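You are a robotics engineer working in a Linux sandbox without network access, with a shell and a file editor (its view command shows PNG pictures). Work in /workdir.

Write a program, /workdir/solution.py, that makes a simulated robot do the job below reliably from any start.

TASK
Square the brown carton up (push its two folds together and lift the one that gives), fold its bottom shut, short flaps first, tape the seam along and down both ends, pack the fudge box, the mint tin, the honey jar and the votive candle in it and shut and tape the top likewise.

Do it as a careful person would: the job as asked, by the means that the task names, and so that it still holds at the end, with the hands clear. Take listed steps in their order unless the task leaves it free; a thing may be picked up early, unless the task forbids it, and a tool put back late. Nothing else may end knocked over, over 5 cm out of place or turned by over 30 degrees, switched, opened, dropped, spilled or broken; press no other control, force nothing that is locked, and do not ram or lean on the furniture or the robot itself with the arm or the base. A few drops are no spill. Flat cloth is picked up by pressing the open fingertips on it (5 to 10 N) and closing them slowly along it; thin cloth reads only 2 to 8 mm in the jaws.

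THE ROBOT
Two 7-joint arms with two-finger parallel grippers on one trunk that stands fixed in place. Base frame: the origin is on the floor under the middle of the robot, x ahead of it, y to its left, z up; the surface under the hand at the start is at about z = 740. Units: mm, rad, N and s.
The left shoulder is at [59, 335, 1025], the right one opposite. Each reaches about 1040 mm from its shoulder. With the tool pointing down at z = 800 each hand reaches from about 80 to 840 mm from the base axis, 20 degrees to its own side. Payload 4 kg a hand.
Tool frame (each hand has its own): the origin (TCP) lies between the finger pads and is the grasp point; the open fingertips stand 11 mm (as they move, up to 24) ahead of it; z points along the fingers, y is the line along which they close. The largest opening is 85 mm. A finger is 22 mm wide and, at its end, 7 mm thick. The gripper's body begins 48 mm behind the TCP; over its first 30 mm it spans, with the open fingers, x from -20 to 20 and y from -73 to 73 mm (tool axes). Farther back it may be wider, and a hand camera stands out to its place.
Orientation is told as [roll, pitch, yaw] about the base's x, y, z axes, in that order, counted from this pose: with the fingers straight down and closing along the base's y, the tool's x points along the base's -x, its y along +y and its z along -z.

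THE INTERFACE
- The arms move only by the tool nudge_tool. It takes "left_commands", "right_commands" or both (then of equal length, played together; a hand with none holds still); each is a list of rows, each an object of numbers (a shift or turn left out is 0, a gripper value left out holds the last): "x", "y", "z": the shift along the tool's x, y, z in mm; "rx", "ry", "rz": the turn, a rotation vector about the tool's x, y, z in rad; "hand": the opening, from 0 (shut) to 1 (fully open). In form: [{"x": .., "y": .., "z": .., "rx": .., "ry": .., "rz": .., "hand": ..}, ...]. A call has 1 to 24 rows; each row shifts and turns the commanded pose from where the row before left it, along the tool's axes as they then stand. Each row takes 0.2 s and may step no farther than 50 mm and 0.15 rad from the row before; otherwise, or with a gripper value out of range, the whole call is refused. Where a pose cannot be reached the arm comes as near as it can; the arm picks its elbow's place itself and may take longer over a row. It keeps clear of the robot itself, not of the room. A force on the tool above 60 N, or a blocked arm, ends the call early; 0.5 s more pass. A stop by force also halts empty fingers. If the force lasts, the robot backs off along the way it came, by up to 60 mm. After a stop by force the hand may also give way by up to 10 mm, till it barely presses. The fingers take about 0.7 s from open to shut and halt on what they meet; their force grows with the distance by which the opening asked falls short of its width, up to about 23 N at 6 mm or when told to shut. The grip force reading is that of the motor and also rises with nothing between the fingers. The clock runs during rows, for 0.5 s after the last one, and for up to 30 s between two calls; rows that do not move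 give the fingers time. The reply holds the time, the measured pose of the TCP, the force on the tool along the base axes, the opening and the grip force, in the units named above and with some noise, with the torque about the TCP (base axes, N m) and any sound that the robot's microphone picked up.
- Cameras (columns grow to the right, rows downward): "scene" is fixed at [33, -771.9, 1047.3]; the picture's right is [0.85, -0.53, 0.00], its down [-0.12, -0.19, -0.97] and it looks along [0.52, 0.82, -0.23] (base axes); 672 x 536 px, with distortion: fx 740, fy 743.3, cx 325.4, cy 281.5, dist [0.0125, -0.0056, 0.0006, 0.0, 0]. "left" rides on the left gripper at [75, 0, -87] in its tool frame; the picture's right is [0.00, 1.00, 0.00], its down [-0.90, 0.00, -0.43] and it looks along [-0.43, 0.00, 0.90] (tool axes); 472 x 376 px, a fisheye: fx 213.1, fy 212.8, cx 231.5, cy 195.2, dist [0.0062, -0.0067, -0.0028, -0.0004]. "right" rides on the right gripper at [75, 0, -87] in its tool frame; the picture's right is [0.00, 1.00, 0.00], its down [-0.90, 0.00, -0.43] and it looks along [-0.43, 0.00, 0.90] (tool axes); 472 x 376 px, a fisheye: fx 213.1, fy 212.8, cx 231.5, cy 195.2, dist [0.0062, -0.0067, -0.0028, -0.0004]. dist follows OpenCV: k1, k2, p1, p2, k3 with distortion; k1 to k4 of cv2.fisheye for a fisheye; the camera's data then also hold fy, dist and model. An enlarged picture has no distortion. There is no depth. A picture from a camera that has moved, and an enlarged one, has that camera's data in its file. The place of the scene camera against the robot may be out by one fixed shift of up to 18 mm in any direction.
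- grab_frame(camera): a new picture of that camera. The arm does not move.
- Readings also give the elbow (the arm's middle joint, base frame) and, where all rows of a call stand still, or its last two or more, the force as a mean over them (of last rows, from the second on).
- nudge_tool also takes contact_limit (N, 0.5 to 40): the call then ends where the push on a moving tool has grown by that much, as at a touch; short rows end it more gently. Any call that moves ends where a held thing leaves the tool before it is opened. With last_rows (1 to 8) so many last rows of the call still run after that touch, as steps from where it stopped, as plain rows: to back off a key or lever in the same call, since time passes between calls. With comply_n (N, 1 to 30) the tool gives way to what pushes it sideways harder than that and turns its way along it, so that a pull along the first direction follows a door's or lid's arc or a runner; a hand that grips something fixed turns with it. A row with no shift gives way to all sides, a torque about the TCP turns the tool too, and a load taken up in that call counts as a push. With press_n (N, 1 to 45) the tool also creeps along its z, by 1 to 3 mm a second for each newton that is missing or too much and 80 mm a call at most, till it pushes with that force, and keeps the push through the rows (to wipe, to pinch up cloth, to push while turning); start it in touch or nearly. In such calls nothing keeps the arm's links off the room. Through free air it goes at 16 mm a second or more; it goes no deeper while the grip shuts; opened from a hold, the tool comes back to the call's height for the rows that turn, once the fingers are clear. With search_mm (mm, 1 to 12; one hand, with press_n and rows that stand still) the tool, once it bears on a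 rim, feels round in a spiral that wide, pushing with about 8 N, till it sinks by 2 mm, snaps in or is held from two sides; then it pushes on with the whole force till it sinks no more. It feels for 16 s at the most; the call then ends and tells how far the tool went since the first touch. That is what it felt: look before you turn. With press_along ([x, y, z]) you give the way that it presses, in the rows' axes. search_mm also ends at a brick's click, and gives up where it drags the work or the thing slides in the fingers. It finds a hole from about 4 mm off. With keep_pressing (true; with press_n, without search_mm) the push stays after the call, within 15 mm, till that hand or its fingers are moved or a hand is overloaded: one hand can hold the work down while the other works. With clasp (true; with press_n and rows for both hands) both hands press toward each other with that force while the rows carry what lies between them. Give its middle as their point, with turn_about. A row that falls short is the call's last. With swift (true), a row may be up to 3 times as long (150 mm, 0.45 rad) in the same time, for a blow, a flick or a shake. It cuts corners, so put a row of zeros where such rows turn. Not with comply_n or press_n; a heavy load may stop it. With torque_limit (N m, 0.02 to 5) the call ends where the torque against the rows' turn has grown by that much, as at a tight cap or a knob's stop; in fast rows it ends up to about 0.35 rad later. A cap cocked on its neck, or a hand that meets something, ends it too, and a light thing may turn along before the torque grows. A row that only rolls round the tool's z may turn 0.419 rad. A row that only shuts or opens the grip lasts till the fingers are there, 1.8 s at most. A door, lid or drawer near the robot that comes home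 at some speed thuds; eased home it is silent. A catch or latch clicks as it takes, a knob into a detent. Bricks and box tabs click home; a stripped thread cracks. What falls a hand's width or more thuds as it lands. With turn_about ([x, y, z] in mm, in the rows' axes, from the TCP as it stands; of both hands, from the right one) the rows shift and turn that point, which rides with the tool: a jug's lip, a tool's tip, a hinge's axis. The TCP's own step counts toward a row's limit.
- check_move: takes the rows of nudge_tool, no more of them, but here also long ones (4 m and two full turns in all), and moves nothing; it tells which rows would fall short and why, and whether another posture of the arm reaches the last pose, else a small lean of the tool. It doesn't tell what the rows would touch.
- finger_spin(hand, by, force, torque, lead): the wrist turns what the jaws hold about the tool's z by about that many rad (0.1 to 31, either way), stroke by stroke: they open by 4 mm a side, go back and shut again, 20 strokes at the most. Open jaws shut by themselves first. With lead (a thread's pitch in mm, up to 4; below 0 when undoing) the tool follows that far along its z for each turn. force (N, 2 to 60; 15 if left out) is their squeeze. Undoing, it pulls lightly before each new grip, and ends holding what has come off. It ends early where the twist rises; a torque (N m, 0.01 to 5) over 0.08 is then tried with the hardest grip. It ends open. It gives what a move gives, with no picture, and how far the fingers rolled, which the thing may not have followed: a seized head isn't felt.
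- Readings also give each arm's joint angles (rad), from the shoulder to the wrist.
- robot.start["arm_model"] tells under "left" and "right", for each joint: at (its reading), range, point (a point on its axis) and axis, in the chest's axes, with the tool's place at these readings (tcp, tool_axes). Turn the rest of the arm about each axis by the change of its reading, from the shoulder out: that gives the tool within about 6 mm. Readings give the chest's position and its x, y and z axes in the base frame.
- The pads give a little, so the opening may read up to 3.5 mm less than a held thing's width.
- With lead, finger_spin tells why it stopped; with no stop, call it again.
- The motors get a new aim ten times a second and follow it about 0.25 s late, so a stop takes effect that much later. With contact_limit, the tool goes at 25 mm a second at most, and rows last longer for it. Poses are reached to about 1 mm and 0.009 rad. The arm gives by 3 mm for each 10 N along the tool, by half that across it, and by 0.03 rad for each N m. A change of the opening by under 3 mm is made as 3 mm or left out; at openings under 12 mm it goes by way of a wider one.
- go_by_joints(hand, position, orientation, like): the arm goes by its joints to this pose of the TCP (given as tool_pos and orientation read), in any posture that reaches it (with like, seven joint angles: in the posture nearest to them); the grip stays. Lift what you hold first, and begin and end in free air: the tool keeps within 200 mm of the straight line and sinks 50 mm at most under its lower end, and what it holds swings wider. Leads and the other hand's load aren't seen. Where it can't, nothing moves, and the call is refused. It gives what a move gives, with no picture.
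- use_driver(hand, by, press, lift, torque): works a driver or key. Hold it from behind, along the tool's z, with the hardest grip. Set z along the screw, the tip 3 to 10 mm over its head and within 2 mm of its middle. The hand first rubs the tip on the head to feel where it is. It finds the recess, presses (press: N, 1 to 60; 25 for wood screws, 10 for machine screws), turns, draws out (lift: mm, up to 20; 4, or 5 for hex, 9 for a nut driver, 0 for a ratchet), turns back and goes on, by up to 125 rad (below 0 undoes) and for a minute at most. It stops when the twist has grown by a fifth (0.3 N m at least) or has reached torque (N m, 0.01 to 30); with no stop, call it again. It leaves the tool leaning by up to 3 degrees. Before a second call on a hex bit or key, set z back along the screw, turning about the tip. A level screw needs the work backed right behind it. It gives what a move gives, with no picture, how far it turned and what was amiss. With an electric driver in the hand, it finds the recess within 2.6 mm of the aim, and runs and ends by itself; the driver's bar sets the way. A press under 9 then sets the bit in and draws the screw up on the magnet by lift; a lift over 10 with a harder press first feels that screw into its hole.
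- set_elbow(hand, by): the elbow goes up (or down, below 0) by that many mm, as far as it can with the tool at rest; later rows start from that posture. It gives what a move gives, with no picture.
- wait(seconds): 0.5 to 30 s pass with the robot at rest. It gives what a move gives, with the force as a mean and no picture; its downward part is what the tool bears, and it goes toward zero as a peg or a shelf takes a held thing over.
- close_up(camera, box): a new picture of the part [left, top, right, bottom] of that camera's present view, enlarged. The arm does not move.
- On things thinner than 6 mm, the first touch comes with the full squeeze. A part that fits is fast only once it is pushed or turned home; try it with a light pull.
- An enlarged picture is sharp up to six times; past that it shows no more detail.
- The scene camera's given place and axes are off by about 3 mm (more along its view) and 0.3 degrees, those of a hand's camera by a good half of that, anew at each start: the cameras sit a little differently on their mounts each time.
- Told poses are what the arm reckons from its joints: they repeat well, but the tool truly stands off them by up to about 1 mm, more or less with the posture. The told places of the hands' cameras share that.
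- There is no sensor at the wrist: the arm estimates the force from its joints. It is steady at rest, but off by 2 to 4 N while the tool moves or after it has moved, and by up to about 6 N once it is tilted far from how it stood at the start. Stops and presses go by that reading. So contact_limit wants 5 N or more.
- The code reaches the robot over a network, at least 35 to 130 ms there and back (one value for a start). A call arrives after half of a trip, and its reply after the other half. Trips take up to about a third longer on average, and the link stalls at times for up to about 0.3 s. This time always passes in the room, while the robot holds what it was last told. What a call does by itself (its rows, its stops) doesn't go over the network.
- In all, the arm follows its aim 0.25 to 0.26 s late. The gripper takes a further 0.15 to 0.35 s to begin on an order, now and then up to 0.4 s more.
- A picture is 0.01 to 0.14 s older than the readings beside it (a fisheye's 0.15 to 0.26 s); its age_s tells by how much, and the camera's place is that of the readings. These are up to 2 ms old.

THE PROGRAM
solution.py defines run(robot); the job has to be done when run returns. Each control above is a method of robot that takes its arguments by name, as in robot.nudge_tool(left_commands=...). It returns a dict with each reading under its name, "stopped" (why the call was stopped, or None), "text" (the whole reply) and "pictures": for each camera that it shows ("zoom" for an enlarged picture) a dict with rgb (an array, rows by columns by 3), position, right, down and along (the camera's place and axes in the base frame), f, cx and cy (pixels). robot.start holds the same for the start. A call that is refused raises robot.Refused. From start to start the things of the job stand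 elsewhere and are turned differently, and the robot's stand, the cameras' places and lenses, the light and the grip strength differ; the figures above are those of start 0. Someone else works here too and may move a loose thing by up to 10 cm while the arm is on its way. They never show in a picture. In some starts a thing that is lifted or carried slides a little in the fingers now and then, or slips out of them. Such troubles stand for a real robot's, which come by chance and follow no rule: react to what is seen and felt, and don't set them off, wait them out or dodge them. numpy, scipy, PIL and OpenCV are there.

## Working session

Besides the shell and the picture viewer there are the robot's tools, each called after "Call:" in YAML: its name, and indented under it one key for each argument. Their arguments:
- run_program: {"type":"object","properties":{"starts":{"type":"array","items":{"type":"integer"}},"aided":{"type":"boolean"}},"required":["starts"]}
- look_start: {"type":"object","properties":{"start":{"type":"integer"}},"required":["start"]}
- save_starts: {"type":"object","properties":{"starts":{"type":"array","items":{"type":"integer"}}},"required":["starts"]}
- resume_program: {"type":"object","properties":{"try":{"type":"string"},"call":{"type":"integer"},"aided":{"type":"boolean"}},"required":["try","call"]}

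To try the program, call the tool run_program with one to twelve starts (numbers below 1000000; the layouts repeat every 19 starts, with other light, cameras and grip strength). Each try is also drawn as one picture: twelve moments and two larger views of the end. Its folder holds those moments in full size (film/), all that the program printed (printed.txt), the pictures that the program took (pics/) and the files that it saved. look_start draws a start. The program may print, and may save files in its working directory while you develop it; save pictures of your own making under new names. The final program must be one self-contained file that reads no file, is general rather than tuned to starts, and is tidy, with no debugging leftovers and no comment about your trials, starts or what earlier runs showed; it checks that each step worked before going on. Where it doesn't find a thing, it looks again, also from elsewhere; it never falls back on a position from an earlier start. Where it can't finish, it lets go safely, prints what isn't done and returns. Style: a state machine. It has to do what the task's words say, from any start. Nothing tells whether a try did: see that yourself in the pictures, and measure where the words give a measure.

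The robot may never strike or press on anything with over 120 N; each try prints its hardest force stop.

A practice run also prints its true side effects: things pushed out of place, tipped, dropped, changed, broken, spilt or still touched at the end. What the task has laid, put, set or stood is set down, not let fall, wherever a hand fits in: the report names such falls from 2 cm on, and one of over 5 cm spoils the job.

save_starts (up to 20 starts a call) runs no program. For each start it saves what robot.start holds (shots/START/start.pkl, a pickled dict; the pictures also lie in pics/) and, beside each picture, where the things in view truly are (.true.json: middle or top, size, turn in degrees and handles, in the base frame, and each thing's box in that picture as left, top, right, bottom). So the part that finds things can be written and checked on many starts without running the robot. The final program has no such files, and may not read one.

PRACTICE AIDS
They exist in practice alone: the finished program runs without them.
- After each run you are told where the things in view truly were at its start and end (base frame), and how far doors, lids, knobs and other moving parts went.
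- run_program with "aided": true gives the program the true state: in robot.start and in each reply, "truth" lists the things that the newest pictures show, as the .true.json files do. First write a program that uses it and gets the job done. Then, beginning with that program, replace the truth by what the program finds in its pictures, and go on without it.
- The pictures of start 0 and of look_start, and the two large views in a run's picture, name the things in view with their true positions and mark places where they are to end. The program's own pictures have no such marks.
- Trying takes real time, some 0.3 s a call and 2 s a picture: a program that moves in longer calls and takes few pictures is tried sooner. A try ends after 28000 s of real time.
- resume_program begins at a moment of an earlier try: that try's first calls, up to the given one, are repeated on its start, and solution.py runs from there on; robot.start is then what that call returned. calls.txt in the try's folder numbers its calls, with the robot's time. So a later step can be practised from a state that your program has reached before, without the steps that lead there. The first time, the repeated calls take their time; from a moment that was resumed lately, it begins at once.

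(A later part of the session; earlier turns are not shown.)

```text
truly, at the start (base frame, mm): brown carton middle [494.0, -64.0, 742.0], turned -96.0 degrees; fudge box middle [672.0, 163.0, 755.0], turned -94.0 degrees; brown carton inside top [450.0, -59.0, 818.0], turned -96.0 degrees; mint tin middle [508.0, 191.0, 752.0], turned 98.0 degrees; honey jar middle [660.0, 296.0, 761.0], turned 48.0 degrees; votive candle middle [502.0, 307.0, 759.0], turned 74.0 degrees; brown carton front top flap middle [582.0, -74.0, 742.0], turned to 0.0 degrees (shut 90.0, open 0.0); brown carton left top flap middle [582.0, -38.0, 748.0], turned to 0.0 degrees (shut 90.0, open 0.0); brown carton left wall middle [498.0, -29.0, 748.0], turned to 2.0 degrees (shut 90.0, open 0.0); brown carton back wall middle [478.0, -213.0, 751.0], turned to 178.0 degrees (shut 90.0, open 0.0); brown carton back top flap middle [566.0, -223.0, 751.0], turned to 0.0 degrees (shut 90.0, open 0.0); brown carton front bottom flap middle [406.0, -55.0, 742.0], turned to 0.0 degrees (shut 90.0, open 0.0); brown carton left bottom flap middle [413.0, -20.0, 748.0], turned to 0.0 degrees (shut 90.0, open 0.0); brown carton back bottom flap middle [390.0, -204.0, 751.0], turned to 0.0 degrees (shut 90.0, open 0.0); brown carton right bottom flap middle [390.0, -239.0, 744.0], turned to -0.0 degrees (shut 90.0, open 0.0); leaflet middle [853.0, 1.0, 873.0], turned -87.0 degrees
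truly, at the end (base frame, mm): brown carton middle [518.0, -182.0, 792.0], turned -89.0 degrees; brown carton right top flap middle [442.0, -261.0, 839.0], turned to 90.6 degrees (shut 90.0, open 0.0); brown carton right wall middle [444.0, -299.0, 792.0], turned to 87.4 degrees (shut 90.0, open 0.0); brown carton left top flap middle [441.0, -113.0, 838.0], turned to 91.7 degrees (shut 90.0, open 0.0); brown carton left wall middle [439.0, -75.0, 792.0], turned to 87.4 degrees (shut 90.0, open 0.0); green tape gun middle [579.0, -417.0, 769.0], turned -7.0 degrees; brown carton back top flap middle [403.0, -191.0, 843.0], turned to 90.2 degrees (shut 90.0, open 0.0); brown carton front top flap middle [480.0, -183.0, 843.0], turned to 90.3 degrees (shut 90.0, open 0.0); brown carton back wall middle [365.0, -192.0, 792.0], turned to 92.6 degrees (shut 90.0, open 0.0)
truly, parts that move: brown carton front top flap turns from 90 (shut) to 0 (open) degrees: 0 at the start, -0.2 to 90.4 on the way, 90.3 at the end; brown carton left top flap turns from 90 (shut) to 0 (open) degrees: 0 at the start, 0 to 152.5 on the way, 91.7 at the end; brown carton left wall turns from 90 (shut) to 0 (open) degrees: 2 at the start, 2 to 135 on the way, 87.4 at the end; brown carton back wall turns from 90 (shut) to 0 (open) degrees: 178 at the start, 45 to 178 on the way, 92.6 at the end; brown carton back top flap turns from 90 (shut) to 0 (open) degrees: 0 at the start, 0 to 90.3 on the way, 90.2 at the end; brown carton front bottom flap turns from 90 (shut) to 0 (open) degrees: 0 at the start, 0 to 90.3 on the way, 90 at the end; brown carton left bottom flap turns from 90 (shut) to 0 (open) degrees: 0 at the start, 0 to 149.3 on the way, 89.7 at the end; brown carton back bottom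 flap turns from 90 (shut) to 0 (open) degrees: 0 at the start, 0 to 90.4 on the way, 90 at the end
The carton is packed and taped.

start 106: the program ran to its end; ended at 743 s after 379 calls; force stops 0; side effects: none; picture: runs/076_start106/film.png
truly, at the start (base frame, mm): brown carton middle [345.0, -185.0, 742.0], turned -77.0 degrees; fudge box middle [286.0, 29.0, 755.0], turned -17.0 degrees; brown carton inside top [302.0, -195.0, 818.0], turned -77.0 degrees; mint tin middle [517.0, 77.0, 752.0], turned -99.0 degrees; honey jar middle [345.0, 124.0, 761.0], turned -25.0 degrees; votive candle middle [482.0, -32.0, 759.0], turned -95.0 degrees; brown carton back top flap middle [466.0, -310.0, 751.0], turned to 0.0 degrees (shut 90.0, open 0.0); green tape gun middle [390.0, -519.0, 769.0], turned -16.0 degrees; brown carton right wall middle [388.0, -365.0, 744.0], turned to 2.0 degrees (shut 90.0, open 0.0); brown carton back wall middle [380.0, -331.0, 751.0], turned to 178.0 degrees (shut 90.0, open 0.0); brown carton left top flap middle [419.0, -131.0, 748.0], turned to 0.0 degrees (shut 90.0, open 0.0); brown carton left wall middle [337.0, -151.0, 748.0], turned to 2.0 degrees (shut 90.0, open 0.0); leaflet middle [720.0, -260.0, 873.0], turned -90.0 degrees; brown carton front top flap middle [431.0, -164.0, 742.0], turned to 0.0 degrees (shut 90.0, open 0.0); brown carton right bottom flap middle [305.0, -385.0, 744.0], turned to -0.0 degrees (shut 90.0, open 0.0); brown carton back bottom flap middle [293.0, -351.0, 751.0], turned to 0.0 degrees (shut 90.0, open 0.0)
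truly, at the end (base frame, mm): brown carton middle [526.0, -224.0, 792.0], turned -89.0 degrees; green tape gun middle [397.0, -519.0, 769.0], turned -16.0 degrees; brown carton right top flap middle [448.0, -302.0, 839.0], turned to 90.6 degrees (shut 90.0, open 0.0); brown carton left top flap middle [449.0, -154.0, 838.0], turned to 91.6 degrees (shut 90.0, open 0.0); brown carton left wall middle [447.0, -116.0, 792.0], turned to 87.4 degrees (shut 90.0, open 0.0); brown carton right wall middle [450.0, -340.0, 792.0], turned to 87.4 degrees (shut 90.0, open 0.0); brown carton back top flap middle [410.0, -232.0, 843.0], turned to 90.2 degrees (shut 90.0, open 0.0); brown carton front top flap middle [487.0, -224.0, 843.0], turned to 90.3 degrees (shut 90.0, open 0.0)
truly, parts that move: brown carton back top flap turns from 90 (shut) to 0 (open) degrees: 0 at the start, -0.1 to 90.3 on the way, 90.2 at the end; brown carton right wall turns from 90 (shut) to 0 (open) degrees: 2 at the start, 2 to 135 on the way, 87.4 at the end; brown carton back wall turns from 90 (shut) to 0 (open) degrees: 178 at the start, 45 to 178 on the way, 92.6 at the end; brown carton left top flap turns from 90 (shut) to 0 (open) degrees: 0 at the start, 0 to 152.2 on the way, 91.6 at the end; brown carton left wall turns from 90 (shut) to 0 (open) degrees: 2 at the start, 2 to 135 on the way, 87.4 at the end; brown carton front top flap turns from 90 (shut) to 0 (open) degrees: 0 at the start, 0 to 90.4 on the way, 90.3 at the end; brown carton right bottom flap turns from 90 (shut) to 0 (open) degrees: -0 at the start, -0 to 151.9 on the way, 89.7 at the end; brown carton back bottom flap turns from 90 (shut) to 0 (open) degrees: 0 at the start, 0 to 90.4 on the way, 90 at the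 end
The carton is packed and taped.

start 107: the program ran to its end; ended at 714 s after 368 calls; force stops 0; side effects: none; picture: runs/076_start107/film.png
truly, at the start (base frame, mm): brown carton middle [538.0, -159.0, 742.0], turned -90.0 degrees; fudge box middle [675.0, 30.0, 755.0], turned -13.0 degrees; brown carton inside top [493.0, -158.0, 818.0], turned -90.0 degrees; mint tin middle [417.0, 68.0, 752.0], turned -161.0 degrees; honey jar middle [363.0, -56.0, 761.0], turned 69.0 degrees; votive candle middle [446.0, 231.0, 759.0], turned -146.0 degrees; brown carton back wall middle [537.0, -309.0, 751.0], turned to 178.0 degrees (shut 90.0, open 0.0); brown carton right wall middle [537.0, -344.0, 744.0], turned to 2.0 degrees (shut 90.0, open 0.0); brown carton back top flap middle [626.0, -309.0, 751.0], turned to 0.0 degrees (shut 90.0, open 0.0); brown carton right top flap middle [622.0, -344.0, 744.0], turned to -0.0 degrees (shut 90.0, open 0.0); brown carton back bottom flap middle [448.0, -308.0, 751.0], turned to 0.0 degrees (shut 90.0, open 0.0); brown carton right bottom flap middle [452.0, -343.0, 744.0], turned to -0.0 degrees (shut 90.0, open 0.0); brown carton front top flap middle [627.0, -159.0, 742.0], turned to 0.0 degrees (shut 90.0, open 0.0); brown carton left wall middle [538.0, -124.0, 748.0], turned to 2.0 degrees (shut 90.0, open 0.0); brown carton front bottom flap middle [449.0, -158.0, 742.0], turned to 0.0 degrees (shut 90.0, open 0.0); green tape gun middle [513.0, -517.0, 769.0], turned 8.0 degrees
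truly, at the end (base frame, mm): brown carton middle [533.0, -255.0, 792.0], turned -89.0 degrees; green tape gun middle [523.0, -512.0, 769.0], turned 9.0 degrees; brown carton left top flap middle [457.0, -186.0, 839.0], turned to 90.4 degrees (shut 90.0, open 0.0); brown carton right top flap middle [455.0, -333.0, 839.0], turned to 90.8 degrees (shut 90.0, open 0.0); brown carton left wall middle [455.0, -147.0, 792.0], turned to 87.4 degrees (shut 90.0, open 0.0); brown carton right wall middle [457.0, -371.0, 792.0], turned to 87.4 degrees (shut 90.0, open 0.0); brown carton back top flap middle [418.0, -263.0, 843.0], turned to 90.2 degrees (shut 90.0, open 0.0); brown carton front top flap middle [495.0, -256.0, 843.0], turned to 90.3 degrees (shut 90.0, open 0.0)
truly, parts that move: brown carton back wall turns from 90 (shut) to 0 (open) degrees: 178 at the start, 45 to 178 on the way, 92.6 at the end; brown carton right wall turns from 90 (shut) to 0 (open) degrees: 2 at the start, 2 to 135 on the way, 87.4 at the end; brown carton back top flap turns from 90 (shut) to 0 (open) degrees: 0 at the start, 0 to 90.4 on the way, 90.2 at the end; brown carton right top flap turns from 90 (shut) to 0 (open) degrees: -0 at the start, -0 to 150.7 on the way, 90.8 at the end; brown carton back bottom flap turns from 90 (shut) to 0 (open) degrees: 0 at the start, 0 to 90.4 on the way, 90 at the end; brown carton right bottom flap turns from 90 (shut) to 0 (open) degrees: -0 at the start, -0 to 152.9 on the way, 89.7 at the end; brown carton front top flap turns from 90 (shut) to 0 (open) degrees: 0 at the start, -1.3 to 90.4 on the way, 90.3 at the end; brown carton left wall turns from 90 (shut) to 0 (open) degrees: 2 at the start, 2 to 135 on the way, 87.4 at the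 end
The carton is packed and taped.
```

```bash
cd /workdir && cp -r src src_076 && wc -l src/*.py && cat src/a_base.py
```

```text
  337 src/a_base.py
  318 src/b_vision.py
  254 src/c_motion.py
  921 src/d_job.py
 1830 total
"""Square up a flat carton, tape its bottom, pack four goods into it and tape its top.

Lengths are in mm, angles in degrees and forces in N. A waypoint is (position, orientation)
or (position, orientation, opening). The job is the state machine in class Job.
"""
import math
import re
from collections import Counter, namedtuple
from contextlib import suppress
from functools import partial
from itertools import product, zip_longest

import cv2
import numpy as np
from scipy.spatial import ConvexHull
from scipy.spatial.transform import Rotation

X, Y, Z = np.eye(3)
HANDS = ("left", "right")
SIDE = {"left": 1, "right": -1}
TABLE, NEAR_EDGE = 740.0, 205.0
FULL_OPENING = 85.0
TOOL_AT_REST = np.diag([-1.0, 1.0, -1.0])
CAMERA_OUT, CAMERA_BACK = 75.0, 87.0
UPPER_ARM, FOREARM, WRIST_BACK = 420.0, 315.0, 309.0
FULL_BEND = 108.0
USUAL_POSTURE = [-0.3, 0.3, -0.4, 1.5, 0.0, 1.3, 0.0]
POSTURE_SLACK = [1.3, math.inf, 1.1, math.inf, 1.3, 1.0, math.inf]
EASY_REACH, FULL_REACH = (300.0, 660.0), (280.0, 705.0)

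BOARD = 3.5
FLAP = 75.0
HALF_LENGTH, HALF_WIDTH, HALF_TUBE = 113.5, 78.5, 125.5
FLAT_HALF_LENGTH, FLAT_THICKNESS = 185.0, 10.0
TOP = {"bottom": TABLE + 180.0, "top": TABLE + 106.0}

# Where the gun's handle is held, and how steeply the gun then hangs.
Hold = namedtuple("Hold", "point droop")
MIDDLE_HOLD, END_HOLD = Hold(np.array([-70.0, -17.0, 0.0]), 42.0), Hold(np.array([-130.0, -17.0, 0.0]), 62.0)
GUN_ROLL = np.array([35.0, 7.5, 0.0])
GUN_ROLLER = np.array([141.0, -50.0, 0.0])
GUN_HANG = (-59.0, 17.5, 60.5, 45.4)

# How the gun can rest: its turn about its length, its nose's rise and its middle's height.
GUN_RESTS = {"flat": (0, 0, 29.0), "flipped": (180, 4, 27.0),
             "on its roller": (90, 7, 46.0), "on its roll": (-90, 21, 48.0)}

# Up to the height that is shiny, a good mirrors the table. The slot is (across, along) in the
# carton. To keep clear of the walls the hand tilts across the carton and leans along it.
Good = namedtuple("Good", "name length width height shiny slot tilt lean")
GOODS = (
    Good("fudge box", 92.0, 50.0, 30.0, 0.0, (-27.0, 14.0), -17.0, 11.0),
    Good("mint tin", None, 52.0, 25.0, 15.0, (-14.0, -68.0), -10.0, 15.0),
    Good("honey jar", None, 44.0, 42.0, 0.0, (30.0, 26.0), 19.0, 7.0),
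    Good("votive candle", None, 44.0, 39.0, 0.0, (30.0, -26.0), 19.0, 7.0),
)
UNDERSIDES = {"mint tin": "bare tin"}

# How the carton is opened: its angle, how far it is rolled on the table, the squeeze, where its
# lowest fold lies, how far the backing finger reaches past its fold, and both fingers' leans.
Bend = namedtuple("Bend", "opened rolled squeeze hinge overlap back_lean lift_lean")
LIFTING = ((8, 8, 14, -35, 0, 0, 4), (12, 12, 10, -35, 0, 0, 4), (20, 20, 6, -37, 0, 0, 4))
OPENING = ((25, 12, 6, -45, 0, 0, 4), (30, 0, 5, -55, 0, 0, 4), (45, 0, 4, -65, 2, 8, 4),
           (60, 0, 4, -75, 6, 16, 6), (75, 0, 4, -75, 12, 20, 14), (90, 2, 4, -75, 20, 22, 28),
           (105, 15, 4, -75, 20, 20, 32), (120, 30, 4, -75, 20, 18, 32), (130, 40, 4, -75, 20, 15, 32),
           (135, 45, 7, -75, 20, 15, 32))
EASING = ((120, 30, 3, -75, 20, 18, 32), (105, 15, 2, -75, 20, 20, 32), (90, 3, 0, -75, 20, 22, 30),
          (75, 3, -3, -75, 20, 22, 25))

# A colour is a stretch in (log R/G, log G/B) relative to the table's, a radius about it,
# and a range of log brightness.
COLOURS = {
    "table": ((0.0, 0.0), (0.02, 0.02), 0.10, (-1.6, 1.0)),
    "card": ((0.36, 0.12), (0.54, 0.55), 0.14, (-2.0, 1.0)),
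    "tape": ((0.54, 0.58), (0.64, 0.90), 0.20, (-1.6, 1.0)),
    "handle": ((-0.28, 0.15), (-0.42, 0.24), 0.16, (-1.6, 0.3)),
    "rubber": ((0.15, -0.20), (0.20, -0.05), 0.25, (-4.0, -0.8)),
    "paper": ((0.16, -0.16), (0.22, -0.07), 0.12, (-0.4, 1.0)),
    "fudge box": ((0.45, -0.10), (1.30, -0.18), 0.18, (-2.0, 0.5)),
    "mint tin": ((-0.25, 0.27), (-1.20, 0.58), 0.22, (-1.4, 0.6)),
    "bare tin": ((0.11, -0.22), (0.20, -0.05), 0.14, (-0.5, 1.0)),
    "honey jar": ((0.36, 0.65), (0.44, 1.00), 0.20, (-1.4, 0.6)),
    "votive candle": ((0.17, -0.14), (0.23, -0.03), 0.12, (-0.1, 1.0)),
}


class Setback(Exception):
    """A step did not work."""


class OutOfReach(Setback):
    """An arm fell short of its waypoint."""


# ---------------------------------------------------------------- geometry

def vec(*values):
    return np.array(values, float)


def norm(v):
    return float(np.linalg.norm(v))


def unit(v):
    return np.asarray(v, float) / np.linalg.norm(v, axis=-1, keepdims=True)


def sin(degrees):
    return math.sin(math.radians(degrees))


def cos(degrees):
    return math.cos(math.radians(degrees))


def wrap(degrees, period=360.0):
    return (degrees + period / 2) % period - period / 2


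def heading(degrees):
    return vec(cos(degrees), sin(degrees), 0)


def bearing(v):
    return math.degrees(math.atan2(v[1], v[0]))


def turn(axis, degrees):
    return cv2.Rodrigues(unit(axis) * math.radians(degrees))[0]


def frame(z, x):
    """The tool's axes with the fingers along z and the camera towards x."""
    z = unit(z)
    x = unit(x - z * (x @ z))
    return np.column_stack([x, np.cross(z, x), z])


def plumb(axes):
    """The axes, swung by the shortest way till the fingers point down."""
    return Rotation.align_vectors([-Z], [axes[:, 2]])[0].as_matrix() @ axes


def finger_length(opening):
    """How far the fingertips stand ahead of the TCP."""
    return math.sqrt(56.8 ** 2 - (37.06 - (FULL_OPENING - opening) / 2) ** 2) - 32.04


def tip_at(point, axes, opening=0.0):
    """The waypoint that has the fingertips at the point."""
    return point - axes[:, 2] * finger_length(opening), axes, opening


def raised(waypoint, height):
    return (waypoint[0] + Z * height, *waypoint[1:])


def lack(value, wanted):
    return np.maximum(0.0, wanted - value)


class Place:
    """A spot on the table, with the axes n (at the yaw) and t (to the left of n)."""

    def __init__(self, x, y, yaw=0.0):
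        self.x, self.y, self.yaw = float(x), float(y), float(yaw)
        self.n, self.t = heading(yaw), heading(yaw + 90)
        self.foot = vec(x, y, 0)

    @property
    def values(self):
        return self.x, self.y, self.yaw

    def at(self, n, t, z):
        return self.foot + self.n * n + self.t * t + Z * z

    def world(self, points):
        return self.foot + np.asarray(points, float) @ np.array([self.n, self.t, Z])

    def local(self, points):
        return (points - self.foot) @ np.column_stack([self.n, self.t, Z])

    def towards(self, other, share):
        return Place(*(a + (b - a) * share for a, b in zip(self.values, other.values)))

    def close_to(self, other, distance, angle):
        return norm(self.foot - other.foot) <= distance and abs(wrap(self.yaw - other.yaw, 180)) <= angle


# ---------------------------------------------------------------- shapes
# A shape is a function of (x, y, yaw, ...) that gives convex parts as (points, colour).

def slab(ns, ts, zs):
    return np.array([(n, t, z) for n in ns for t in ts for z in zs], float)


def block(half_n, half_t, z0, z1):
    return slab((-half_n, half_n), (-half_t, half_t), (z0, z1))


def drum(centre, radius, z0, z1):
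    return np.array([centre + heading(a) * radius + Z * z
                     for a in range(0, 360, 10) for z in (z0, z1)])


def flat_shape(x, y, yaw):
    return [(Place(x, y, yaw).world(block(half_n, half_t, TABLE, TABLE + FLAT_THICKNESS)), "card")
            for half_n, half_t in ((HALF_TUBE, FLAT_HALF_LENGTH - 3), (HALF_TUBE - FLAP, FLAT_HALF_LENGTH))]


def tube_shape(x, y, yaw, height, skew):
    """The squared carton on its side; the place is that of its upper face."""
    points = block(HALF_TUBE, HALF_LENGTH, TABLE, TABLE + height)
    points[:, 1] += (TABLE + height - points[:, 2]) * sin(skew)
    return [(Place(x, y, yaw).world(points), "card")]


def open_shape(end):
    """The standing carton with all four upper flaps up."""
    rim = TOP[end] + FLAP - BOARD

    def shape(x, y, yaw, skew=0.0):
        points = np.vstack([block(HALF_WIDTH, HALF_LENGTH, TABLE, TOP[end] - 2 * BOARD),
                            block(HALF_WIDTH, HALF_LENGTH - 6, rim, rim),
                            block(HALF_WIDTH - 6, HALF_LENGTH, rim - BOARD, rim - BOARD)])
        points[:, 1] += points[:, 0] * sin(skew)
        return [(Place(x, y, yaw).world(points), "card")]
    return shape


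def roof_shape(end):
    """The standing carton with its short flaps down and its long flaps at two angles."""
    hinge = TOP[end] - BOARD

    def shape(x, y, yaw, far=90.0, near=90.0):
        parts = [block(HALF_WIDTH, HALF_LENGTH, TABLE, hinge - 1)]
        for side, angle in ((1, far), (-1, near)):
            parts.append(np.array([
                (side * (HALF_WIDTH - BOARD - r * sin(angle) + d * cos(angle)), t,
                 hinge + r * cos(angle) + d * sin(angle))
                for r in (0, FLAP) for d in (0, BOARD) for t in (3.5 - HALF_LENGTH, HALF_LENGTH - 3.5)]))
        return [(Place(x, y, yaw).world(part), "card") for part in parts]
    return shape


# A form of the carton: its shape, that shape's further values, and its outline from above.
Form = namedtuple("Form", "name shape extra half_sizes level")
FLAT = Form("flat", flat_shape, (), (HALF_TUBE, FLAT_HALF_LENGTH), TABLE + FLAT_THICKNESS)
TUBE = Form("squared up", tube_shape, (2 * HALF_WIDTH, 0.0), (HALF_TUBE, HALF_LENGTH), TABLE + 2 * HALF_WIDTH)


def open_form(end):
    return Form("open", open_shape(end), (0.0,), (HALF_WIDTH, HALF_LENGTH), TOP[end] + FLAP - BOARD)


def roof_form(end, angle):
    return Form("folded", roof_shape(end), (angle, angle), (HALF_WIDTH, HALF_LENGTH), TOP[end])


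def good_shape(good):
    if good.length:
        points = block(good.length / 2, good.width / 2, TABLE, TABLE + good.height)
    else:
        points = drum(0 * X, good.width / 2, TABLE + good.shiny, TABLE + good.height)
    return lambda x, y, yaw=0.0: [(Place(x, y, yaw).world(points), "not table")]


GUN_PARTS = ((drum(GUN_ROLL, 54, -24, 24), "tape"),
             (slab((-153, -22), (-27, -7), (-16, 16)), "handle"),
             (drum(GUN_ROLLER, 12, -27, 27), "rubber"))
HELD_GUN_PARTS = ((np.vstack([GUN_PARTS[0][0], drum(GUN_ROLLER, 12, -24, 24)]), "tape"), GUN_PARTS[1])
GUN_PLATE = np.array([(n, t, z) for n, t in ((-40, 21), (66, 21), (148, -47), (140, -57), (-40, -35))
                      for z in (-29, -25)], float)


def rested(points, rest):
    """Points of the gun in the frame of the place where it rests in that way."""
    roll, rise, height = GUN_RESTS[rest]
    return points @ (turn(Y, -rise) @ turn(X, roll)).T + Z * (TABLE + height)


def gun_shape(rest):
    """The resting gun. Its plate is a mirror, of no colour, and only hides other parts."""
    parts = GUN_PARTS if rest == "flat" else (*GUN_PARTS, (GUN_PLATE, None))
    return lambda x, y, yaw: [(Place(x, y, yaw).world(rested(points, rest)), colour) for points, colour in parts]


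def handle_shape(x, y, yaw):
    """The gun lying flat, with only its handle to go by: the side of its roll mirrors the table."""
    return [(points, colour if colour == "handle" else None) for points, colour in gun_shape("flat")(x, y, yaw)]


def gun_axes(droop):
    """The hanging gun's axes in the tool's frame."""
    return np.column_stack([vec(-cos(droop), 0, sin(droop)), Y, vec(-sin(droop), 0, -cos(droop))])


def held_gun_shape(position, axes):
    """The gun in a hand, as a function of its middle in the tool's frame and its droop."""
    def shape(x, y, z, droop):
        return [(position + (points @ gun_axes(droop).T + vec(x, y, z)) @ axes.T, colour)
                for points, colour in HELD_GUN_PARTS]
    return shape


def leaflet_shape(x, y, yaw):
    points = np.vstack([slab((0, 192), (-210, 210), (TABLE,)), slab((136,), (-210, 210), (TABLE + 266,))])
    return [(Place(x, y, yaw).world(points), "paper")]


def hand_balls(opening):
    """Balls (x, y, z, radius) in the tool's frame that hold the hand and its wrist."""
    half, end = opening / 2, finger_length(opening)
    balls = [(0, 0, -90, 45), (0, 0, -140, 45), (0, 0, -200, 48), (0, 0, -260, 50), (0, 0, -309, 55),
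             (78, 0, -90, 22), (-42, 0, -110, 22)]
    for s in (1, -1):
        balls += [(0, s * (half + 3), end - 11, 11), (0, s * (half + 6), end - 30, 13),
                  (0, s * (half * 0.6 + 22), -40, 18), (0, s * (41 + half * 0.3), -72, 20),
                  (60, s * 25, -165, 25)]
    return np.array(balls, float)


class Obstacles:
    """Convex parts to keep a hand clear of."""

    def __init__(self, parts):
        self.faces = [np.unique(ConvexHull(points).equations.round(4), axis=0) for points, _ in parts]

    def distance(self, points):
        return np.min([(points @ f[:, :3].T + f[:, 3]).max(axis=1) for f in self.faces], axis=0)

    def room(self, position, axes, opening=0.0):
        balls = hand_balls(opening)
        return float((self.distance(position + balls[:, :3] @ axes.T) - balls[:, 3]).min())
```

```bash
cd /workdir && cat src/c_motion.py
```

```text
# ---------------------------------------------------------------- motion

class Arm:
    """What one arm can reach."""

    def __init__(self, start, hand):
        model, chest = start["arm_model"][hand], np.array(start["chest axes"], float)
        self.shoulder = model["point"][1] @ chest + start["chest position"]
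        self.roll_sense = np.sign(np.dot(model["axis"][6], model["tool_axes"][2]))
        self.middle_roll = 12.0 * SIDE[hand]

    def roll(self, position, orientation):
        """How far the wrist is rolled in a pose with the fingers down and the elbow up."""
        roll = bearing(self.wrist(position, orientation)) - bearing(orientation[:, 0])
        return self.middle_roll + wrap(roll - self.middle_roll)

    def wrist(self, position, orientation, *_):
        """Where the wrist is in that pose, from the shoulder."""
        return position - orientation[:, 2] * WRIST_BACK - self.shoulder

    def bend(self, position, orientation, *_):
        """How far the wrist is bent in that pose, with the elbow up."""
        wrist = self.wrist(position, orientation)
        up, _, outward = frame(wrist, Z).T
        along = min(1.0, (wrist @ wrist + FOREARM ** 2 - UPPER_ARM ** 2) / (2 * FOREARM * norm(wrist)))
        forearm = outward * along - up * math.sqrt(max(0.0, 1 - along ** 2))
        return math.degrees(math.acos(np.clip(forearm @ orientation[:, 2], -1, 1)))

    def strain(self, waypoints):
        """By how much the wrist comes too near to the shoulder or too far from it, or bends too far."""
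        distances = [norm(self.wrist(*waypoint)) for waypoint in waypoints]
        return (lack(min(distances), FULL_REACH[0]) + lack(FULL_REACH[1], max(distances))
                + 3 * lack(FULL_BEND, max(self.bend(*waypoint) for waypoint in waypoints)))

    def eased(self, waypoint):
        """The waypoint, shifted level as far as it takes to be within easy reach."""
        wrist = self.wrist(*waypoint)
        level = np.clip(norm(wrist[:2]), *np.sqrt(lack(wrist[2] ** 2, np.square(EASY_REACH))))
        return (waypoint[0] + (level / norm(wrist[:2]) - 1) * wrist * (1, 1, 0), *waypoint[1:])


class Leg:
    """The way between two waypoints: a straight line, a swing of the fingers and a twist about them."""

    def __init__(self, start, end):
        self.start, self.end = start, end
        axis = np.cross(start[1][:, 2], end[1][:, 2])
        self.axis = axis if norm(axis) > 1e-9 else X
        self.swing = math.degrees(math.atan2(norm(axis), start[1][:, 2] @ end[1][:, 2]))
        self.twist = bearing((turn(self.axis, self.swing) @ start[1]).T @ end[1][:, 0])
        self.length = norm(end[0] - start[0])

    @property
    def angle(self):
        return math.hypot(self.swing, self.twist)

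    def pose(self, share):
        return (self.start[0] + (self.end[0] - self.start[0]) * share,
                turn(self.axis, self.swing * share) @ self.start[1] @ turn(Z, self.twist * share), *self.end[2:])


class Hands:
    """Both arms, moved through waypoints in the base frame."""

    def __init__(self, robot):
        self.robot, self.reading = robot, robot.start
        self.arms = {hand: Arm(robot.start, hand) for hand in HANDS}
        self.aim = {hand: self.pose(hand) for hand in HANDS}
        self.zero = {hand: np.zeros(3) for hand in HANDS}
        self.load = dict.fromkeys(HANDS)
        self.table = {}
        self.sounds = []

    def pose(self, hand):
        orientation = Rotation.from_euler("xyz", self.reading[hand + "_orientation"]).as_matrix()
        return np.array(self.reading[hand + "_tool_pos"], float), orientation @ TOOL_AT_REST

    def opening(self, hand):
        return float(np.clip(self.reading[hand + "_width"], 0, FULL_OPENING))

    def force(self, hand):
        """The force on the tool since the last true_up."""
        return np.array(self.reading[hand + "_ft_force"], float) - self.zero[hand]

    def true_up(self, *hands):
        """In free air: take the measured pose for the aim and the measured force for none."""
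        for hand in hands or HANDS:
            position, orientation = self.pose(hand)
            askew = Rotation.from_matrix(orientation.T @ self.aim[hand][1]).magnitude() > 0.015
            self.aim[hand] = position, orientation if askew else self.aim[hand][1]
            self.zero[hand] = np.array(self.reading[hand + "_ft_force"], float)

    def wait(self, seconds):
        self.take(self.robot.wait(seconds=seconds))

    def take(self, reading):
        self.reading = reading
        self.sounds += re.findall(r"heard: ([^\n]*)", reading["text"])

    def heard(self, sound):
        return any(sound in line for line in self.sounds)

    def view(self, hand, picture):
        view = View(picture, self.table.get(hand), *self.pose(hand), self.opening(hand), bool(self.load[hand]))
        self.table[hand] = view.reference
        return view

    def look(self, *hands):
        self.wait(0.5)
        return [self.view(hand, self.robot.grab_frame(camera=hand)["pictures"][hand]) for hand in hands]

    def grip(self, hand, opening):
        self.go(**{hand: [(*self.aim[hand], opening)]})
        self.wait(0.5)

    def joints(self, hand):
        return np.array(self.reading[hand + "_joint angles"], float)

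    def astray(self, hand):
        """Whether an arm with its fingers down is far from its usual posture."""
        return np.any(np.abs(self.joints(hand) - USUAL_POSTURE) > POSTURE_SLACK)

    def go_by_joints(self, hand, position, orientation):
        """Bring the hand to a pose in free air, with the arm in its usual posture."""
        angles = Rotation.from_matrix(orientation @ TOOL_AT_REST).as_euler("xyz")
        self.take(self.robot.go_by_joints(hand=hand, position=position.tolist(), orientation=angles.tolist(),
                                          like=USUAL_POSTURE))
        self.true_up(hand)

    def elbow_to(self, hand, height=math.inf):
        """Swing an elbow towards that height, or to the top; one order takes it only part of the way."""
        for _ in range(3):
            before = self.reading[hand + "_elbow"][2]
            if abs(height - before) < 12:
                return
            with suppress(self.robot.Refused):
                self.take(self.robot.set_elbow(hand=hand, by=float(np.clip(height - before, -150, 150))))
            if abs(self.reading[hand + "_elbow"][2] - before) < 12:
                return

    def eased(self, hand, waypoint):
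        return self.arms[hand].eased(waypoint)

    def strain(self, pairs):
        return sum(self.arms[hand].strain(way) for hand, way in zip(HANDS, zip(*pairs)))

    def shifted(self, hand, shift, *opening):
        return (self.aim[hand][0] + shift, self.aim[hand][1], *opening)

    def both(self, pairs, **options):
        """Go through pairs of (left, right) waypoints."""
        return self.go([pair[0] for pair in pairs], [pair[1] for pair in pairs], **options)

    def reach(self, pair):
        """Go to a pair of waypoints in stages, and lift an elbow that swings out till its wrist straightens."""
        legs = [self.legs(hand, [waypoint])[0] for hand, waypoint in zip(HANDS, pair)]
        for share in (1 / 3, 2 / 3, 1):
            self.both([[leg.pose(share) for leg in legs]])
            for hand in HANDS:
                if abs(self.joints(hand)[5]) < 1:
                    self.elbow_to(hand)

    def go(self, left=(), right=(), step=48.0, spin=8.3, touch=None):
        """Go through the waypoints, the hands reaching their k-th ones together.

        No row is longer than step or turns by more than spin. With touch, a push of that
        many N ends the move, and the result is False.
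        """
        legs = {hand: self.legs(hand, way) for hand, way in zip(HANDS, (left, right)) if len(way)}
        poses = {hand: [] for hand in legs}
        for together in zip_longest(*legs.values()):
            count = max(max(1, math.ceil(max(leg.length / step, leg.angle / spin) - 1e-6))
                        for leg in together if leg)
            for hand, leg in zip(legs, together):
                poses[hand] += [leg.pose((k + 1) / count) if leg else poses[hand][-1] for k in range(count)]
        return self.play(poses, touch)

    def legs(self, hand, way):
        """The legs between the waypoints: the long way round where the wrist's stop is between."""
        arm, legs = self.arms[hand], []
        roll = arm.roll_sense * math.degrees(self.joints(hand)[6])
        for start, end in zip([self.aim[hand], *way], way):
            leg = Leg(start, end)
            roll += leg.twist
            if end[1][2, 2] < -0.8:
                wanted = arm.roll(*end[:2])
                turns = round((wanted - roll) / 360)
                if leg.angle > 40:
                    leg.twist, roll = leg.twist + 360 * turns, wanted
                else:
                    roll = wanted - 360 * turns
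            legs.append(leg)
        return legs

    def rows(self, hand, poses):
        """The rows that lead from the hand's aim through the poses."""
        rows = []
        for position, orientation, *opening in poses:
            here, axes = self.aim[hand]
            change = [*axes.T @ (position - here), *Rotation.from_matrix(axes.T @ orientation).as_rotvec()]
            rows.append(dict(zip(("x", "y", "z", "rx", "ry", "rz"), map(float, change))))
            if opening:
                rows[-1]["hand"] = min(1.0, opening[0] / FULL_OPENING)
            self.aim[hand] = position, orientation
        return rows

    def play(self, poses, touch):
        """Send the poses, 24 to a call; a row that falls a little short does not end the move."""
        for first in range(0, max(map(len, poses.values()), default=0), 24):
            commands = {hand + "_commands": self.rows(hand, way[first:first + 24]) for hand, way in poses.items()}
            self.take(self.robot.nudge_tool(**commands, **({"contact_limit": touch} if touch else {})))
            stop = self.reading["stopped"] or ""
            short = re.search(r".*out of reach.*short by (\S+) mm and (\S+) rad.*", self.reading["text"])
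            if not (stop or short):
                continue
            aims = self.aim
            self.aim = {hand: self.pose(hand) if stop or hand in poses else aims[hand] for hand in HANDS}
            if touch and "as much as was asked" in stop:
                return False
            if stop and "left the tool" not in stop:
                raise Setback(stop)
            if not stop and (float(short[1]) > 8 or float(short[2]) > 0.05):
                raise OutOfReach(short[0])
            self.wait(0.5)
            self.check_loads()
            played = first + int(re.search(r"row (\d+)", stop or short[0])[1]) - bool(stop)
            return self.go(**{hand: poses[hand][played:] if hand in poses else [aims[hand]] for hand in HANDS},
                           touch=touch)
        self.check_loads()
        return True

    def check_loads(self):
        for hand, load in self.load.items():
            if load and self.opening(hand) < 8:
                self.load[hand] = None
                raise Setback(f"the {load} slipped out of the {hand} hand")


def above(point, distance, yaw=0.0, opening=FULL_OPENING):
    """The waypoint that has a hand's camera that far over the point."""
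    return (point + Z * (distance - CAMERA_BACK) - heading(yaw) * CAMERA_OUT,
            frame(-Z, heading(yaw)), opening)


def clasp(point, along, gap, camera, slant):
    """Both shut hands at the carton's end walls, their fingers slanted about the camera's side."""
    outward, pair = np.cross(camera, along), []
    for side in (1, -1):
        axes = frame(-side * along * cos(slant) - outward * sin(slant), camera)
        upper_edge = 7 * (outward * cos(slant) - side * along * sin(slant))
        pair.append(tip_at(point + side * along * (HALF_LENGTH + gap) + 7 * outward - upper_edge, axes))
    return pair
```

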